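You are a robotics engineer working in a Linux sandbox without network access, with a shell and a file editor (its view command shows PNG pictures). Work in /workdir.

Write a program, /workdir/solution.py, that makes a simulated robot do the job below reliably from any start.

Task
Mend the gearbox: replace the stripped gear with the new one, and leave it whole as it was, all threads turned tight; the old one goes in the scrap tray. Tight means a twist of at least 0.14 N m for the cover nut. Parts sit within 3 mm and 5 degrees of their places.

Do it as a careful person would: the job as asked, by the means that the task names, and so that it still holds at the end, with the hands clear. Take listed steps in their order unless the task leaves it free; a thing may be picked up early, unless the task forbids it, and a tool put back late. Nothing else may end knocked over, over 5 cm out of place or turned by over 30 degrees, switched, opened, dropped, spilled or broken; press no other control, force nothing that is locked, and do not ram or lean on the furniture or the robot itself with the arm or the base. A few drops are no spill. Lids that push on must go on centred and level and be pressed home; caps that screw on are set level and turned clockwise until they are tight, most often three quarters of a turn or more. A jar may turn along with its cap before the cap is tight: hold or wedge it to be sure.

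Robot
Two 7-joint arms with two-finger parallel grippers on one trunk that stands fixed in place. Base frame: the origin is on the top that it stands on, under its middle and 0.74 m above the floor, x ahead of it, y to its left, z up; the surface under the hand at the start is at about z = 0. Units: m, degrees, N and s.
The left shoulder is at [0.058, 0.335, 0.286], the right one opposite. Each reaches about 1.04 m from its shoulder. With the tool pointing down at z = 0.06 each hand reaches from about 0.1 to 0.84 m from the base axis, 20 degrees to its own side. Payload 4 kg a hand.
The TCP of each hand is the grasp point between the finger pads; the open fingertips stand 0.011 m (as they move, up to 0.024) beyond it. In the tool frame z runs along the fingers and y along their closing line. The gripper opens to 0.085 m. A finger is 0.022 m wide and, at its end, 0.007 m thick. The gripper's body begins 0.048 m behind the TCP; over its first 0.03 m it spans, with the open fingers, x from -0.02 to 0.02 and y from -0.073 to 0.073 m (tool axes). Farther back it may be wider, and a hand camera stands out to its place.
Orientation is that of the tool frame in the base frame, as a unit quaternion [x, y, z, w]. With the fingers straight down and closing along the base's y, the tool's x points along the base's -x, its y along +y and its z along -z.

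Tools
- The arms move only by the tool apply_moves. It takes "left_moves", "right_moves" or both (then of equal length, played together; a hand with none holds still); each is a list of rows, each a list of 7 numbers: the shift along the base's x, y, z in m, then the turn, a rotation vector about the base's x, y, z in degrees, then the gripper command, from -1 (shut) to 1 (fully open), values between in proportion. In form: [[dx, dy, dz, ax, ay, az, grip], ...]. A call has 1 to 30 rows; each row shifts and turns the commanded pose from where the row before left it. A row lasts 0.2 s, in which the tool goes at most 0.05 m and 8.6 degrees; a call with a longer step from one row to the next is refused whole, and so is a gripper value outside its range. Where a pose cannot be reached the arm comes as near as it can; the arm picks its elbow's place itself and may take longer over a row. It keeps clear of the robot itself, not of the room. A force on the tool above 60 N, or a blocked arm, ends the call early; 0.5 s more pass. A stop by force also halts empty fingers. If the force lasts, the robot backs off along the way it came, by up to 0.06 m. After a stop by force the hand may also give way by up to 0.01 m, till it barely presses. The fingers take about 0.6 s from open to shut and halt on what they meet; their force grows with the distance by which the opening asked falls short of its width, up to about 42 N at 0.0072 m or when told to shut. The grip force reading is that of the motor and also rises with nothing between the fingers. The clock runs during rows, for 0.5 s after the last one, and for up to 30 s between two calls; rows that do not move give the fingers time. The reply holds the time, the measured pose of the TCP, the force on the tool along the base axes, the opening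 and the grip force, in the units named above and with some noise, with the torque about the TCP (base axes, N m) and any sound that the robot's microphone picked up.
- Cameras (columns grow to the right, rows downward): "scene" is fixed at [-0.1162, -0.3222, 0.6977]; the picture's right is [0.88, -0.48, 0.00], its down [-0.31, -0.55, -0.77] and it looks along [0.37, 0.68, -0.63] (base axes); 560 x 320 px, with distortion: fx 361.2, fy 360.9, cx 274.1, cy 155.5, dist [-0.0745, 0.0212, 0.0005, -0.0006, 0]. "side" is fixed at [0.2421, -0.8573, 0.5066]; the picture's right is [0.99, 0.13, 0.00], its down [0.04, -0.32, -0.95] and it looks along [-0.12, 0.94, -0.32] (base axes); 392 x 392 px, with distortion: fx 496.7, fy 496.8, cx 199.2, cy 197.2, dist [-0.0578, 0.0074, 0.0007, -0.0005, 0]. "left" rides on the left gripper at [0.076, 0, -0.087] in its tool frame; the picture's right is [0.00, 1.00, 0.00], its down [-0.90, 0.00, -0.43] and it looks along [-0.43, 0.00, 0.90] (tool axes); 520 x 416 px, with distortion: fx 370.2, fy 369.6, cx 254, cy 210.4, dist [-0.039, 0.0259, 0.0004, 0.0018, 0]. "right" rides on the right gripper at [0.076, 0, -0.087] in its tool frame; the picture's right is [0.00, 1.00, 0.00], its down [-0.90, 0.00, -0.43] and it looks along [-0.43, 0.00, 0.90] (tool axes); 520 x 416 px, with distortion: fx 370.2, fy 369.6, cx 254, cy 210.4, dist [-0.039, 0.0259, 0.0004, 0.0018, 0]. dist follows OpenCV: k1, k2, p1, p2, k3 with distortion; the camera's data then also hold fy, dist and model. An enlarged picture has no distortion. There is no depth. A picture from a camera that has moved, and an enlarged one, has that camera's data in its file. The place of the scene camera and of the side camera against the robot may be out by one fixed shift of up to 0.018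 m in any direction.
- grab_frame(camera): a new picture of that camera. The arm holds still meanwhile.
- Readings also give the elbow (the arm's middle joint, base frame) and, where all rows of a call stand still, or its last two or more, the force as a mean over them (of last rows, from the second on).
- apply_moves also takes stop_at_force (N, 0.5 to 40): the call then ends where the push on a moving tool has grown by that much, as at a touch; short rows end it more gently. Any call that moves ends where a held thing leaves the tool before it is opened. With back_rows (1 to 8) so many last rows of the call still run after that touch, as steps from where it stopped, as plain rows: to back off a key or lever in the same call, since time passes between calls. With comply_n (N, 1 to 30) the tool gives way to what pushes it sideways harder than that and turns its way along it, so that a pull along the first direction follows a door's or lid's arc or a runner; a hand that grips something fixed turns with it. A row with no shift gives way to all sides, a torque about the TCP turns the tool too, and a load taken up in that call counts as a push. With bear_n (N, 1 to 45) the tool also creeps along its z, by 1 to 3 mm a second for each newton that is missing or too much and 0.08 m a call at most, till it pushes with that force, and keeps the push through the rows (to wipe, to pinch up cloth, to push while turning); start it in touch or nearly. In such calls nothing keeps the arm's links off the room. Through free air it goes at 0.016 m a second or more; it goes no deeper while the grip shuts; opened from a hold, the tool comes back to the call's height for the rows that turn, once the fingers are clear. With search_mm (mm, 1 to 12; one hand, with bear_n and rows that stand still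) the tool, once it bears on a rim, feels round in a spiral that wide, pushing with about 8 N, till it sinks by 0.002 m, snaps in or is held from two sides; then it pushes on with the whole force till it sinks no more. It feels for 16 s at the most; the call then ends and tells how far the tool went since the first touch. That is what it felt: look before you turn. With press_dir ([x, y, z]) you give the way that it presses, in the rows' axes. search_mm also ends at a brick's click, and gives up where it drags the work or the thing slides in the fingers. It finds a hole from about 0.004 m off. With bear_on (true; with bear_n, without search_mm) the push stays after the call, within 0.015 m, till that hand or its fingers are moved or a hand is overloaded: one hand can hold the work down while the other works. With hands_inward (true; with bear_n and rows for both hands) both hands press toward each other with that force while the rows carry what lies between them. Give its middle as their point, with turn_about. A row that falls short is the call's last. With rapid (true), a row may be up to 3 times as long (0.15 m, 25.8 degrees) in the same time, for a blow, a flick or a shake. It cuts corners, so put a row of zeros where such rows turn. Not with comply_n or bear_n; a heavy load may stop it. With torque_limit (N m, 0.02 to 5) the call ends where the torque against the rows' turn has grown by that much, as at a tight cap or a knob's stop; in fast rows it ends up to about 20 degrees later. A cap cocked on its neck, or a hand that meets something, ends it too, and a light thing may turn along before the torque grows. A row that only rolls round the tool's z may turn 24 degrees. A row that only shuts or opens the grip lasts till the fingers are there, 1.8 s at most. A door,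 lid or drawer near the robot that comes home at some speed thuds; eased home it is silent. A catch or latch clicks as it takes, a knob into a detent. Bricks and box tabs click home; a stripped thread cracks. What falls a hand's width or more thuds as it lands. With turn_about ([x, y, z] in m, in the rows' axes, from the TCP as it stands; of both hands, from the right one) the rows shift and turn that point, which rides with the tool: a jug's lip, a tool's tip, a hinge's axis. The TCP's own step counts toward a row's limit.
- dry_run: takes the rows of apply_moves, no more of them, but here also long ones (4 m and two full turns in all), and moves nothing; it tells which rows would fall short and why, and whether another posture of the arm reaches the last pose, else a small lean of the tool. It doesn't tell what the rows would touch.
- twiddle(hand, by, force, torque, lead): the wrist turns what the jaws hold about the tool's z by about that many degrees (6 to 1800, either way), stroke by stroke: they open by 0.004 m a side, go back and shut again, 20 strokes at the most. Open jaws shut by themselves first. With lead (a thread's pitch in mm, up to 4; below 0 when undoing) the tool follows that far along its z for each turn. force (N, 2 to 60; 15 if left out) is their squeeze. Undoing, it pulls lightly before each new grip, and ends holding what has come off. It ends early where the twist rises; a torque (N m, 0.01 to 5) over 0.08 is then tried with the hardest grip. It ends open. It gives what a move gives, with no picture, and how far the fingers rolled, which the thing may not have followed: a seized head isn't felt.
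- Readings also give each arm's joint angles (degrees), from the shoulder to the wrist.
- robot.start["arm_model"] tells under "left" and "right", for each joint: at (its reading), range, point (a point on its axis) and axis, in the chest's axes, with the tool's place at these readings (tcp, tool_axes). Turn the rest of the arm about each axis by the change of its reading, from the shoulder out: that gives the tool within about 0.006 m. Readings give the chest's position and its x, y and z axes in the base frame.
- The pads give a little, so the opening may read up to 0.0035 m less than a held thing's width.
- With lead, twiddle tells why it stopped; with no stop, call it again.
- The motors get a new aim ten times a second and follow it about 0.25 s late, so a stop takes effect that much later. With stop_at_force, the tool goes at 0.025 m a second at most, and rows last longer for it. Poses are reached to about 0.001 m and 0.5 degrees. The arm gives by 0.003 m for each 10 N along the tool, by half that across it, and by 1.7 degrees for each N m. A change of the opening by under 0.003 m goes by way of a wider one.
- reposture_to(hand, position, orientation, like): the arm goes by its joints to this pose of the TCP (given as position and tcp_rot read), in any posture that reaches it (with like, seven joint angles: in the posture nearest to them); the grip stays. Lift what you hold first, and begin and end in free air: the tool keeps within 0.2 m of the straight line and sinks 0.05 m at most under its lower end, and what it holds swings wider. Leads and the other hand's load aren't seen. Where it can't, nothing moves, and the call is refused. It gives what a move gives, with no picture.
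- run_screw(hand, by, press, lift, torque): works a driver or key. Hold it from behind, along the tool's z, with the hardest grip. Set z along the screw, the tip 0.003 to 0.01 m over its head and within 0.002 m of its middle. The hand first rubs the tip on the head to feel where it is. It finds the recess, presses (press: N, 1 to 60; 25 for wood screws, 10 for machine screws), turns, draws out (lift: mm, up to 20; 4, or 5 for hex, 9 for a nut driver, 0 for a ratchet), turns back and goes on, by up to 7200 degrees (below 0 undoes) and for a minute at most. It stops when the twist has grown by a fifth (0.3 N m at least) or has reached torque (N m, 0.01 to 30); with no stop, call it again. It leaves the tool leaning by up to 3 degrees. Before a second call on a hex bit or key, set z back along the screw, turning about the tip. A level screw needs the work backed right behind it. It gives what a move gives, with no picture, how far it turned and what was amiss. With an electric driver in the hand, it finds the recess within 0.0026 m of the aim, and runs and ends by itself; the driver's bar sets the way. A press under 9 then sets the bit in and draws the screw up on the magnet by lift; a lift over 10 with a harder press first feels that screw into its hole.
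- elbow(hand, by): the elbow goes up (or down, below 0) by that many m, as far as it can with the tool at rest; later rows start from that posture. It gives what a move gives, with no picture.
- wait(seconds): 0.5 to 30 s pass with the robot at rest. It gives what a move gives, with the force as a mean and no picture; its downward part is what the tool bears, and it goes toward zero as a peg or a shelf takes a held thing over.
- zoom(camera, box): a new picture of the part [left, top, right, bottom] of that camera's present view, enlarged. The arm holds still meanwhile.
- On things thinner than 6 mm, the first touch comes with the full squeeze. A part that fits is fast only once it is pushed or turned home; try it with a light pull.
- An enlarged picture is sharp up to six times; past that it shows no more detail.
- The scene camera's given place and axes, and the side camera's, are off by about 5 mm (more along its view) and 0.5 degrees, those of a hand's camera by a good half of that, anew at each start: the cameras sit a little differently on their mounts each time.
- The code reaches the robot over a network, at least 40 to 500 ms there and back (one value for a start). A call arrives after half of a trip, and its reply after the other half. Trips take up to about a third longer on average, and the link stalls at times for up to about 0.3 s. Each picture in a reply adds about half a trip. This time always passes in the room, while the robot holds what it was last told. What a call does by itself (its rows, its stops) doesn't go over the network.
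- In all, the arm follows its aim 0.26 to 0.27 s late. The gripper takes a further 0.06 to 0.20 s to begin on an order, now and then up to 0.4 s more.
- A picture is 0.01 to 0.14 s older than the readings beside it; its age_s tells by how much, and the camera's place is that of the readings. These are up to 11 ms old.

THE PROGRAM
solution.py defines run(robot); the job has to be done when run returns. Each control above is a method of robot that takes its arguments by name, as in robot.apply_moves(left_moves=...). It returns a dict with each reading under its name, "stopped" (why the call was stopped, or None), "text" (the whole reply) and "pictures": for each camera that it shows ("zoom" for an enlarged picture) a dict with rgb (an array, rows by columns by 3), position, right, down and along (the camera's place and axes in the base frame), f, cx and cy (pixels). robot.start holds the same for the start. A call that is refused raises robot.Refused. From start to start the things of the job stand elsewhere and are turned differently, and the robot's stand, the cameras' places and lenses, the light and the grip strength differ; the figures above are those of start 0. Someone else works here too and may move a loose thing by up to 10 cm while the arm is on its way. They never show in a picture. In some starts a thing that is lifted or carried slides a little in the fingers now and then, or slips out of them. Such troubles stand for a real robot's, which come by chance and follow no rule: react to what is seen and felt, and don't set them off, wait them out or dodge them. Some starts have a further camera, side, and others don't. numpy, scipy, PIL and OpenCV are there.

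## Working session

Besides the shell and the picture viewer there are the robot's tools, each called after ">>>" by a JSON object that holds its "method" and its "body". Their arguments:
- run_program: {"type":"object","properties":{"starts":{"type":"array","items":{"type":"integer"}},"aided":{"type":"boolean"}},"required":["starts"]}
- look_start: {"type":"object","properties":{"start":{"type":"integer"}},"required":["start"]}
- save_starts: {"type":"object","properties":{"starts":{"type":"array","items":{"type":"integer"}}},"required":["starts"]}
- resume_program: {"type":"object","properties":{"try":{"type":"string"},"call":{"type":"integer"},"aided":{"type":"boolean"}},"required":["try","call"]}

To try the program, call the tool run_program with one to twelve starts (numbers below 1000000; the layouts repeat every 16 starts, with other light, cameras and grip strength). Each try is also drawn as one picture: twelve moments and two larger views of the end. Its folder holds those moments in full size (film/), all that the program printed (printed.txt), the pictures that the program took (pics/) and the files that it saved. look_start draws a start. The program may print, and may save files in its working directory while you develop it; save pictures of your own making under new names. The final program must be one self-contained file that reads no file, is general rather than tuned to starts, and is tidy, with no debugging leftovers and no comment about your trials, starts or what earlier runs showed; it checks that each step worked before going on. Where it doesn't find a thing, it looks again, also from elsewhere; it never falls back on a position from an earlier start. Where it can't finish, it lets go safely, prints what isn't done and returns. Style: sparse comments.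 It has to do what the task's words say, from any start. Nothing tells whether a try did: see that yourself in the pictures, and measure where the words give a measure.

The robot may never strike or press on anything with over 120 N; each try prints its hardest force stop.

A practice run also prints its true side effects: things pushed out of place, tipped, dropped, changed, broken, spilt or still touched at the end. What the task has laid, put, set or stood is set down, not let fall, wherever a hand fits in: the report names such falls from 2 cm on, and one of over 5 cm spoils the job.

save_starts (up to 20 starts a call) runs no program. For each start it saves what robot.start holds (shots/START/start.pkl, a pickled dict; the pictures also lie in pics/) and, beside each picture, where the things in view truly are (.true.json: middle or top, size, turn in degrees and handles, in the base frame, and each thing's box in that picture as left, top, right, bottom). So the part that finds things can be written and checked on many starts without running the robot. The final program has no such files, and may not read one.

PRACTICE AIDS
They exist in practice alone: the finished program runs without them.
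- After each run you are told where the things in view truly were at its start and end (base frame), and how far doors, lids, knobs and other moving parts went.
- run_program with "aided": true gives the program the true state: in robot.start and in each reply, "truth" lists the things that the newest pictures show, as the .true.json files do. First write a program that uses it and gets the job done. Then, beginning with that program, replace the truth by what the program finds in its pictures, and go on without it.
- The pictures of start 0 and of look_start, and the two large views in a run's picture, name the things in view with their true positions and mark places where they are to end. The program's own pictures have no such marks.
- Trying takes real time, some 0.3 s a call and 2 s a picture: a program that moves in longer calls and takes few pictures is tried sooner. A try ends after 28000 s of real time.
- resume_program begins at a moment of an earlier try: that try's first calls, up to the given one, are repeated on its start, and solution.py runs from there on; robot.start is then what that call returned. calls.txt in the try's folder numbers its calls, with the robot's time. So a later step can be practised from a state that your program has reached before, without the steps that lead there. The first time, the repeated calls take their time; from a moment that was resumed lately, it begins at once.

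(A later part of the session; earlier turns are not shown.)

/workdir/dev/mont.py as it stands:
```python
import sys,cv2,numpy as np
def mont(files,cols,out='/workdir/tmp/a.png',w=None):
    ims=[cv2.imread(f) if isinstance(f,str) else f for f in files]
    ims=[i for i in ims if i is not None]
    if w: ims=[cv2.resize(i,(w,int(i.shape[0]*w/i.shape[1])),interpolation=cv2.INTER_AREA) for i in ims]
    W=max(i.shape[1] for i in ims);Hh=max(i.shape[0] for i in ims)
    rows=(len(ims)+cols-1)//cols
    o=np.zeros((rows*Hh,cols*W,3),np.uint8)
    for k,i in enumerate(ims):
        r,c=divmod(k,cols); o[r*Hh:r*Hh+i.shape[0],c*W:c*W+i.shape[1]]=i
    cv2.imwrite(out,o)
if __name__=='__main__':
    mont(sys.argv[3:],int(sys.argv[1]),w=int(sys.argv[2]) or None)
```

```bash
cd /workdir && cat dev/e12.py; cat dev/e11.py | head -60; tail -c 2600 runs/018_start13/printed.txt; cat dev/lib0.py | head -70
```

```text
def G(w): return 2*w/0.085-1
def run(robot):
    h=H(robot); N=['cover nut','gear cover']; h.g=G(0.026)
    Z=lambda g:[0,0,0,0,0,0,g]
    h.go([0.16,0.228,0.11],ori(-130)); sh(h,'b',N)
    for k in range(6):
        h.fine([0.16,0.228,0.089],ori(-130),tol=0.0006); g=-1
        h.rows([Z(g)]); h.rows([[0,0,0,0,0,-4,g]]*30,torque_limit=0.12); sh(h,'t',N)
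        if h.last['stopped']: break
        g=G(0.026); h.rows([Z(g)]+[[0,0,0,0,0,20,g]]*6)
    for k in range(22):
        h.rows([[0,0,0,0,0,-2 if k<12 else -5,g],Z(g),Z(g),Z(g)]); sh(h,'  inc',N[:1]); 
def G(w): return 2*w/0.085-1
def run(robot):
    h=H(robot); m=robot.start['arm_model']['left']; N=['cover nut']
    for j1 in (-50,-90,-130,-165): h.last=left_to(robot,m,[j1,15,0,80,0,85,-90])
    h.go([0.25,0.05,0.31],ori(0)); h.go([0.19,0.14,0.18],ori(0)); h.grip(0.03)
    for k in range(2): h.rows([[0,0,0,0,0,-21,h.g]]*6)
    h.go([0.16,0.228,0.11],ori(-252)); z=0.088
    Z=lambda g:[0,0,0,0,0,0,g]
    tot=0
    for k in range(30):
        h.fine([0.16,0.228,z],ori(-252),tol=0.0007)
        g=G(0.013)
        h.rows([Z(g),[0,0,0.0015,0,0,0,g]]+[[0,0,0,0,0,24,g]]*6+[Z(g)]*2); tot+=144
        sh(h,'s%d'%tot,N)
        if k<3: print(h.last['right_joint angles'],h.last['text'].split('chest axes')[1][60:])
        if k>3 and h.last['right_contact_force'][2]>-1.5:
            z0=h.p[2]; h.rows([[0,0,0.001,0,0,0,g]]*4,stop_at_force=4); sh(h,'  pull',N)
            if not h.last['stopped']: break
        g=G(0.028); z+=0.0004
        h.rows([Z(g),[0,0,z-h.p[2],0,0,0,g]]+[[0,0,0,0,0,-24,g]]*6)
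    h.go([0.16,0.228,0.115]); sh(h,'off',N)
    h.fine([0.16,0.228,0.101],ori(-108)); sh(h,'over',N)
    h.rows([Z(h.g)]*8,bear_n=4,comply_n=1.5); sh(h,'on',N)
    tot=0
    for k in range(22):
        g=G(0.013)
        if k<2: h.rows([[0,0,0,0,0,-8,g]]*18,bear_n=4,comply_n=2,torque_limit=0.1)
        else:
            h.rows([Z(g)]); h.rows([[0,0,0,0,0,-24 if k<14 else -8,g]]*(6 if k<14 else 18),torque_limit=0.1)
        sh(h,'t%d'%k,N)
        if h.last['stopped']: break
        z=h.p[2]-(0.0004 if k>=2 else 0); g=G(0.028)
        h.rows([Z(g)]+[[0,0,0,0,0,24,g]]*6); h.fine([0.16,0.228,z],ori(-108),tol=0.0007)
    h.last=robot.wait(seconds=0.5); sh(h,'w',N)
    for k in range(8):
        h.rows([[0,0,0,0,0,-2,g],Z(g),Z(g),Z(g)]); sh(h,'  inc',N)
        if abs(h.last['right_moment'][2])>0.3: break
    h.grip(0.03); h.go([0.16,0.228,0.12]); sh(h,'end',N)
] M [-0.01, 0.05, 0.0] w 0.0294 [([0.16, 0.228, 0.069], -103.0, 0)] fingers rolled: 60.0 | strokes: 1
40.0
  sp2 t398 [0.1597, 0.227, 0.0878] y-147.5 [-0.002  0.008] F [0.1, 0.9, 0.7] M [-0.16, -0.12, 0.19] w 0.02 [([0.16, 0.228, 0.069], -104.0, 0)] 
  sp2 t400 [0.1595, 0.2271, 0.0876] y-155.9 [-0.003  0.003] F [-0.3, -0.1, -1.5] M [0.12, 0.02, 0.1] w 0.02 [([0.16, 0.228, 0.069], -104.0, 0)] 
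  sp2 t402 [0.1595, 0.2272, 0.0876] y-163.7 [-0.006  0.001] F [-3.0, -1.3, -1.5] M [-0.03, 0.06, 0.14] w 0.02 [([0.16, 0.228, 0.069], -104.0, 0)] 
40.0
  sp8 t413 [0.1602, 0.2276, 0.0868] y-171.7 [-0.002 -0.   ] F [0.5, 0.4, -2.1] M [0.17, -0.04, 0.05] w 0.0202 [([0.16, 0.228, 0.069], -105.0, 0)] 
  sp8 t415 [0.1614, 0.227, 0.0867] y156.1 [-0.002 -0.002] F [1.8, -1.1, 0.0] M [0.02, 0.02, 0.21] w 0.0202 [([0.16, 0.228, 0.069], -105.0, 0)] 
  sp8 t416 [0.159, 0.2283, 0.0867] y124.5 [-0.003  0.006] F [-0.9, 1.3, 0.2] M [0.09, 0.07, 0.1] w 0.0196 [([0.16, 0.228, 0.069], -106.0, 0)] 
40.1
  sp20 t425 [0.1593, 0.2277, 0.0883] y-179.9 [0.004 0.   ] F [-0.4, -0.3, 0.3] M [0.08, 0.01, 0.16] w 0.0201 [([0.16, 0.228, 0.069], -106.0, 0)] 
  sp20 t427 [0.1605, 0.2273, 0.0886] y140.2 [-0.001 -0.002] F [0.7, -0.1, -0.2] M [-0.03, 0.07, 0.04] w 0.0201 [([0.16, 0.228, 0.069], -106.0, 0)] 
  sp20 t428 [0.1596, 0.2284, 0.0887] y100.5 [ 0.002 -0.007] F [-2.5, -1.6, 0.1] M [-0.02, -0.02, 0.2] w 0.0201 [([0.16, 0.228, 0.069], -106.0, 0)] 
  undo t437 [0.1592, 0.2277, 0.0878] y165.2 [-0.004  0.001] F [-1.3, -2.3, 1.2] M [-0.08, 0.09, -0.18] w 0.02 [([0.16, 0.228, 0.069], -106.0, 0)] 
  undo t439 [0.1596, 0.2276, 0.0876] y171.5 [-0.004  0.002] F [-1.9, -3.2, -0.7] M [0.02, 0.01, -0.15] w 0.02 [([0.16, 0.228, 0.069], -106.0, 0)] 
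  undo t440 [0.1598, 0.2275, 0.0872] y177.4 [-0.002  0.   ] F [-1.4, -2.9, -0.6] M [-0.01, -0.04, -0.21] w 0.02 [([0.16, 0.228, 0.069], -105.0, 0)] 
  undo t441 [0.1602, 0.2275, 0.087] y-176.7 [-0.006  0.002] F [-1.3, -3.8, 0.0] M [-0.16, 0.08, -0.17] w 0.02 [([0.16, 0.228, 0.069], -105.0, 0)] 
  undo t443 [0.1606, 0.2274, 0.0869] y-170.5 [-0.008  0.001] F [-1.6, -2.3, 1.1] M [-0.14, -0.02, -0.13] w 0.02 [([0.16, 0.228, 0.069], -105.0, 0)] 
  undo t444 [0.1611, 0.2277, 0.0869] y-164.9 [0. 0.] F [-0.5, -4.4, 0.2] M [-0.04, 0.03, -0.27] w 0.02 [([0.16, 0.228, 0.069], -104.0, 0)] 
  undo t446 [0.161, 0.2278, 0.0869] y-158.8 [-0.004 -0.001] F [1.2, -2.9, 0.4] M [-0.17, 0.04, -0.17] w 0.02 [([0.16, 0.228, 0.069], -100.0, 0)] 
  undo t447 [0.1609, 0.2278, 0.0869] y-152.5 [-0.     0.002] F [1.4, -1.7, 0.6] M [-0.02, -0.08, -0.1] w 0.02 [([0.16, 0.228, 0.069], -95.0, 0)] 
import numpy as np, cv2, pickle, math
from scipy.spatial.transform import Rotation as Rot
R0=np.diag([-1.,1,-1])
def ori(yaw,lean=0.):
    return Rot.from_euler('z',yaw,degrees=True).as_matrix()@R0@Rot.from_euler('y',lean,degrees=True).as_matrix()
class H:
    def __init__(s,robot,hand='right'):
        s.r=robot; s.h=hand; s.last=robot.start; s.g=1.0; s.n=0
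    @property
    def p(s): return np.array(s.last[s.h+'_position'],float)
    @property
    def R(s): return Rot.from_quat(s.last[s.h+'_tcp_rot']).as_matrix()
    @property
    def yaw(s):
        y=s.R[:,1]; return math.degrees(math.atan2(-y[0],y[1]))
    def show(s,tag=''):
        l=s.last;h=s.h
        print(tag,'t',l['time_s'],'p',l[h+'_position'],'yaw %.1f'%s.yaw,'z',np.round(s.R[:,2],3),'F',l[h+'_contact_force'],'M',l[h+'_moment'],'w',l[h+'_grip_width'],'gf',l[h+'_grasp_force'],'j',l[h+'_joint angles'],'STOP %s'%l['stopped'] if l['stopped'] else '')
    def extra(s):
        t=[x for x in s.last['text'].split('\n') if not x.startswith(('left_','right_','chest','time_s'))]
        if t: print('   >>',' | '.join(t))
    def rows(s,rows,**k):
        s.last=s.r.apply_moves(**{s.h+'_moves':[[float(v) for v in r] for r in rows]},**k); s.g=rows[-1][6]; return s.last
    def go(s,p,R=None,step=0.04,ang=8.,**k):
        d=np.array(p,float)-s.p
        rv=np.zeros(3) if R is None else Rot.from_matrix(R@s.R.T).as_rotvec(degrees=True)
        n=max(1,int(np.ceil(max(np.linalg.norm(d)/step,np.linalg.norm(rv)/ang))))
        row=list(d/n)+list(rv/n)+[s.g]
        while n>0:
            m=min(n,30); n-=m
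            s.rows([row]*m,**k)
            if s.last['stopped']: break
        return s.last
    def grip(s,w,n=1):
        g=float(np.clip(2*w/0.085-1,-1,1))
        return s.rows([[0,0,0,0,0,0,g]]*n)
    def pic(s,name,cam=None,box=None):
        cam=cam or s.h
        if box is None: r=s.r.grab_frame(camera=cam); p=r['pictures'][cam]
        else: r=s.r.zoom(camera=cam,box=[int(b) for b in box]); p=r['pictures']['zoom']
        p=dict(p); p['tcp']=s.p; p['R']=s.R; p['truth']=r.get('truth')
        cv2.imwrite(name+'.png',p['rgb'][:,:,::-1]); pickle.dump(p,open(name+'.pkl','wb'))
        return p
    def zoom_at(s,name,P,half,cam=None):
        cam=cam or s.h
        if cam==s.h:
            c=s.p+s.R@np.array([0.076,0,-0.087]); A=s.R@np.array([[0,1,0],[-0.903,0,-0.4296],[-0.4296,0,0.903]]).T
            f,cx,cy,W,Hh=370.2,254,210.4,520,416
        else:
            s.cams=getattr(s,'cams',{}); q=s.cams[cam]=s.cams.get(cam) or s.r.grab_frame(camera=cam)['pictures'][cam]; c=q['position']; A=np.array([q['right'],q['down'],q['along']]).T; f,cx,cy=q['f'],q['cx'],q['cy']; Hh,W=q['rgb'].shape[:2]
        v=(np.array(P)-c)@A; u0=cx+f*v[0]/v[2]; v0=cy+f*v[1]/v[2]; h=f*half/v[2]
        return s.pic(name,cam,[max(0,u0-h*W/Hh),max(0,v0-h),min(W,u0+h*W/Hh),min(Hh,v0+h)])
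    def dry(s,p,R):
        d=np.array(p,float)-s.p; rv=Rot.from_matrix(R@s.R.T).as_rotvec(degrees=True)
        r=s.r.dry_run(**{s.h+'_moves':[[float(v) for v in list(d)+list(rv)+[s.g]]]})
        return r
    def fine(s,p,R=None,tol=0.0004,n=5):
        s.go(p,R)
        for k in range(n):
            e=np.linalg.norm(np.array(p)-s.p)
            if e<tol: break
            s.go(p,R)
    def down(s,d,f=4,step=0.002,**k):
        n=int(np.ceil(d/step))
        return s.rows([[0,0,-d/n,0,0,0,s.g]]*n,stop_at_force=f,**k)
def park(robot):
    l=H(robot,'left')
    l.go([0.33,0.62,0.40],ori(15))
    l.go([0.15,0.75,0.40],ori(45))
    l.go([-0.08,0.75,0.40],ori(80))
```

```bash
cd /workdir && ls runs/010_start13/*.png runs/012_start13/*.png runs/009_start13/*.png runs/014_start13/*.png | xargs -n1 basename | tr '\n' ' '; python3 dev/mont.py 4 390 runs/010_start13/d[0-8].png runs/012_start13/g[0-5].png runs/012_start13/s0.png runs/009_start13/c[0-7].png
```

```text
c0.png c1.png c2.png c3.png c4.png c5.png c6.png c7.png film.png d0.png d1.png d2.png d3.png d4.png d5.png d6.png d7.png d8.png film.png film.png g0.png g1.png g2.png g3.png g4.png g5.png s0.png c0.png d1.png film.png 
```

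View /workdir/tmp/a.png

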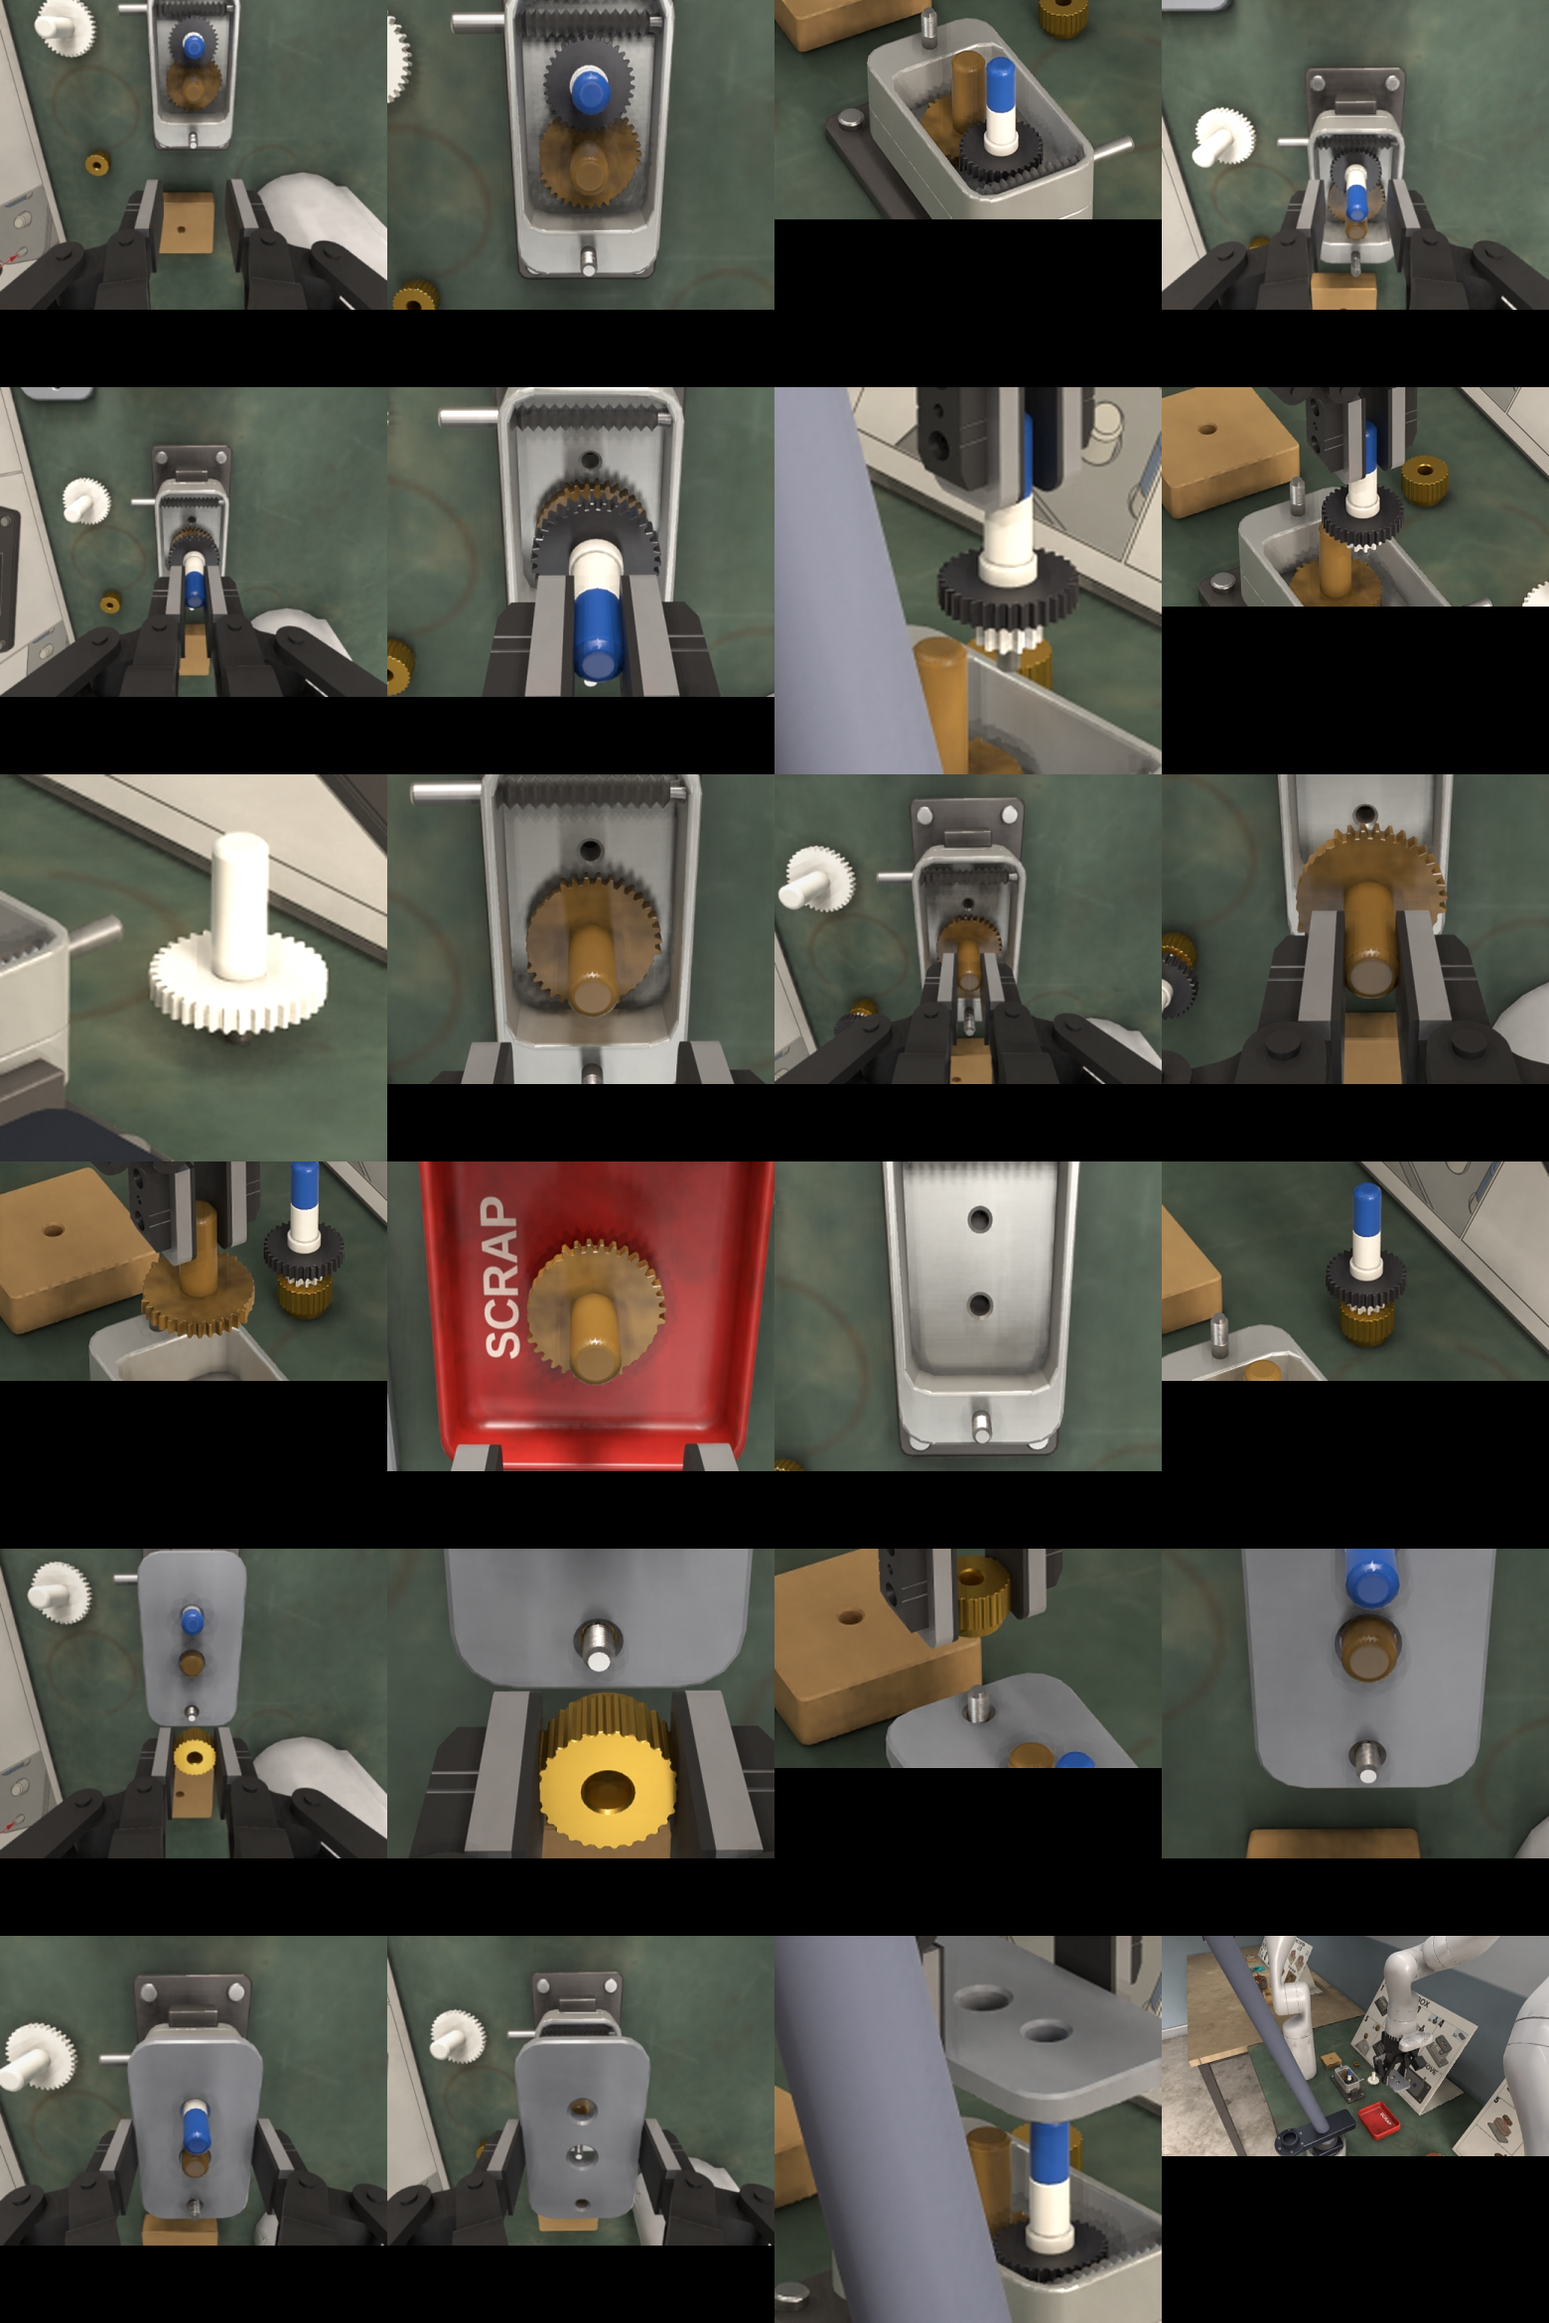

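```bash
cd /workdir && df -h . | tail -1; du -sh runs; ls runs/019_start0/pics | head -12; cat runs/019_start0/pics/$(ls runs/019_start0/pics | grep zoom | grep json | head -1); echo; head -c 1500 runs/019_start0/calls.txt; python3 - <<'EOF'
import pickle
s=pickle.load(open('shots/0/start.pkl','rb'))
print(s.keys()); print(s['arm_model']['left']['point'],s['arm_model']['right']['point'])
EOF
```

```text
/dev/vda        252G  1.7G   80G   3% /
273M	runs
000_left.json
000_left.png
000_right.json
000_right.png
000_scene.json
000_scene.png
000_side.json
000_side.png
007_right.json
007_right.png
009_right.json
009_right.png
{"position": [0.1679, 0.1163, 0.218], "right": [-1.0, -0.0006, -0.0009], "down": [-0.0009, 0.9062, 0.4228], "along": [0.0006, 0.4228, -0.9062], "f": 728.9, "cx": 234.5, "cy": 213.5, "age_s": 0.032}
1 3.0 s reposture_to
2 5.4 s reposture_to
3 7.8 s reposture_to
4 12.6 s apply_moves
5 12.6 s grab_frame
6 14.8 s apply_moves
7 14.8 s grab_frame
8 17.4 s apply_moves
9 17.5 s grab_frame
10 19.1 s apply_moves
11 19.1 s grab_frame
12 19.2 s zoom
13 21.0 s apply_moves
14 21.1 s grab_frame
15 21.1 s zoom
16 23.0 s apply_moves
17 23.0 s grab_frame
18 23.1 s zoom
19 24.7 s apply_moves
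20 24.8 s grab_frame
21 24.8 s zoom
22 26.3 s apply_moves
23 28.4 s apply_moves
24 30.7 s reposture_to
25 30.7 s dry_run
26 30.8 s dry_run
27 30.8 s dry_run
28 30.9 s dry_run
29 30.9 s dry_run
30 31.0 s dry_run
31 31.0 s dry_run
32 31.1 s dry_run
33 31.1 s dry_run
34 31.2 s dry_run
35 31.2 s dry_run
36 35.7 s apply_moves
37 35.7 s zoom
38 35.8 s grab_frame
39 36.6 s apply_moves
40 37.4 s apply_moves
41 38.2 s apply_moves
42 39.0 s apply_moves
43 40.0 s apply_moves
44 41.1 s apply_moves
45 41.2 s zoom
46 42.4 s apply_moves
47 43.8 s apply_moves
48 46.6 s apply_moves
49 46.7 s zoom
50 49.9 s apply_moves
51 52.5 s apply_moves
52 52.6 s zoom
53 55.3 s apply_moves
54 57.9 s apply_moves
55 58.0 s zoom
56 60.8 s apply_moves
57 62.0 s apply_moves
58 64.6 s apply_moves
59 65.8 s apply_moves
60 66.9 s apply_moves
61 70.3 s apply_moves
62 70.3 s grab_frame
dict_keys(['stopped', 'text', 'time_s', 'left_position', 'left_tcp_rot', 'left_contact_force', 'left_moment', 'left_grip_width', 'left_grasp_force', 'left_joint angles', 'left_elbow', 'right_position', 'right_tcp_rot', 'right_contact_force', 'right_moment', 'right_grip_width', 'right_grasp_force', 'right_joint angles', 'right_elbow', 'chest position', 'chest axes', 'pictures', 'arm_model'])
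[[0.06, 0.33, -0.1283], [0.058, 0.335, 0.0], [0.1332, 0.3728, 0.1929], [0.2151, 0.4003, 0.3848], [0.3615, 0.5411, 0.3375], [0.4338, 0.6148, 0.314], [0.4339, 0.6147, 0.1465]] [[0.06, -0.33, -0.1283], [0.064, -0.3335, 0.0], [0.132, -0.2658, 0.1874], [0.1904, -0.1898, 0.3748], [0.3105, -0.0346, 0.3045], [0.3739, 0.0424, 0.2687], [0.3738, 0.0425, 0.1012]]
```

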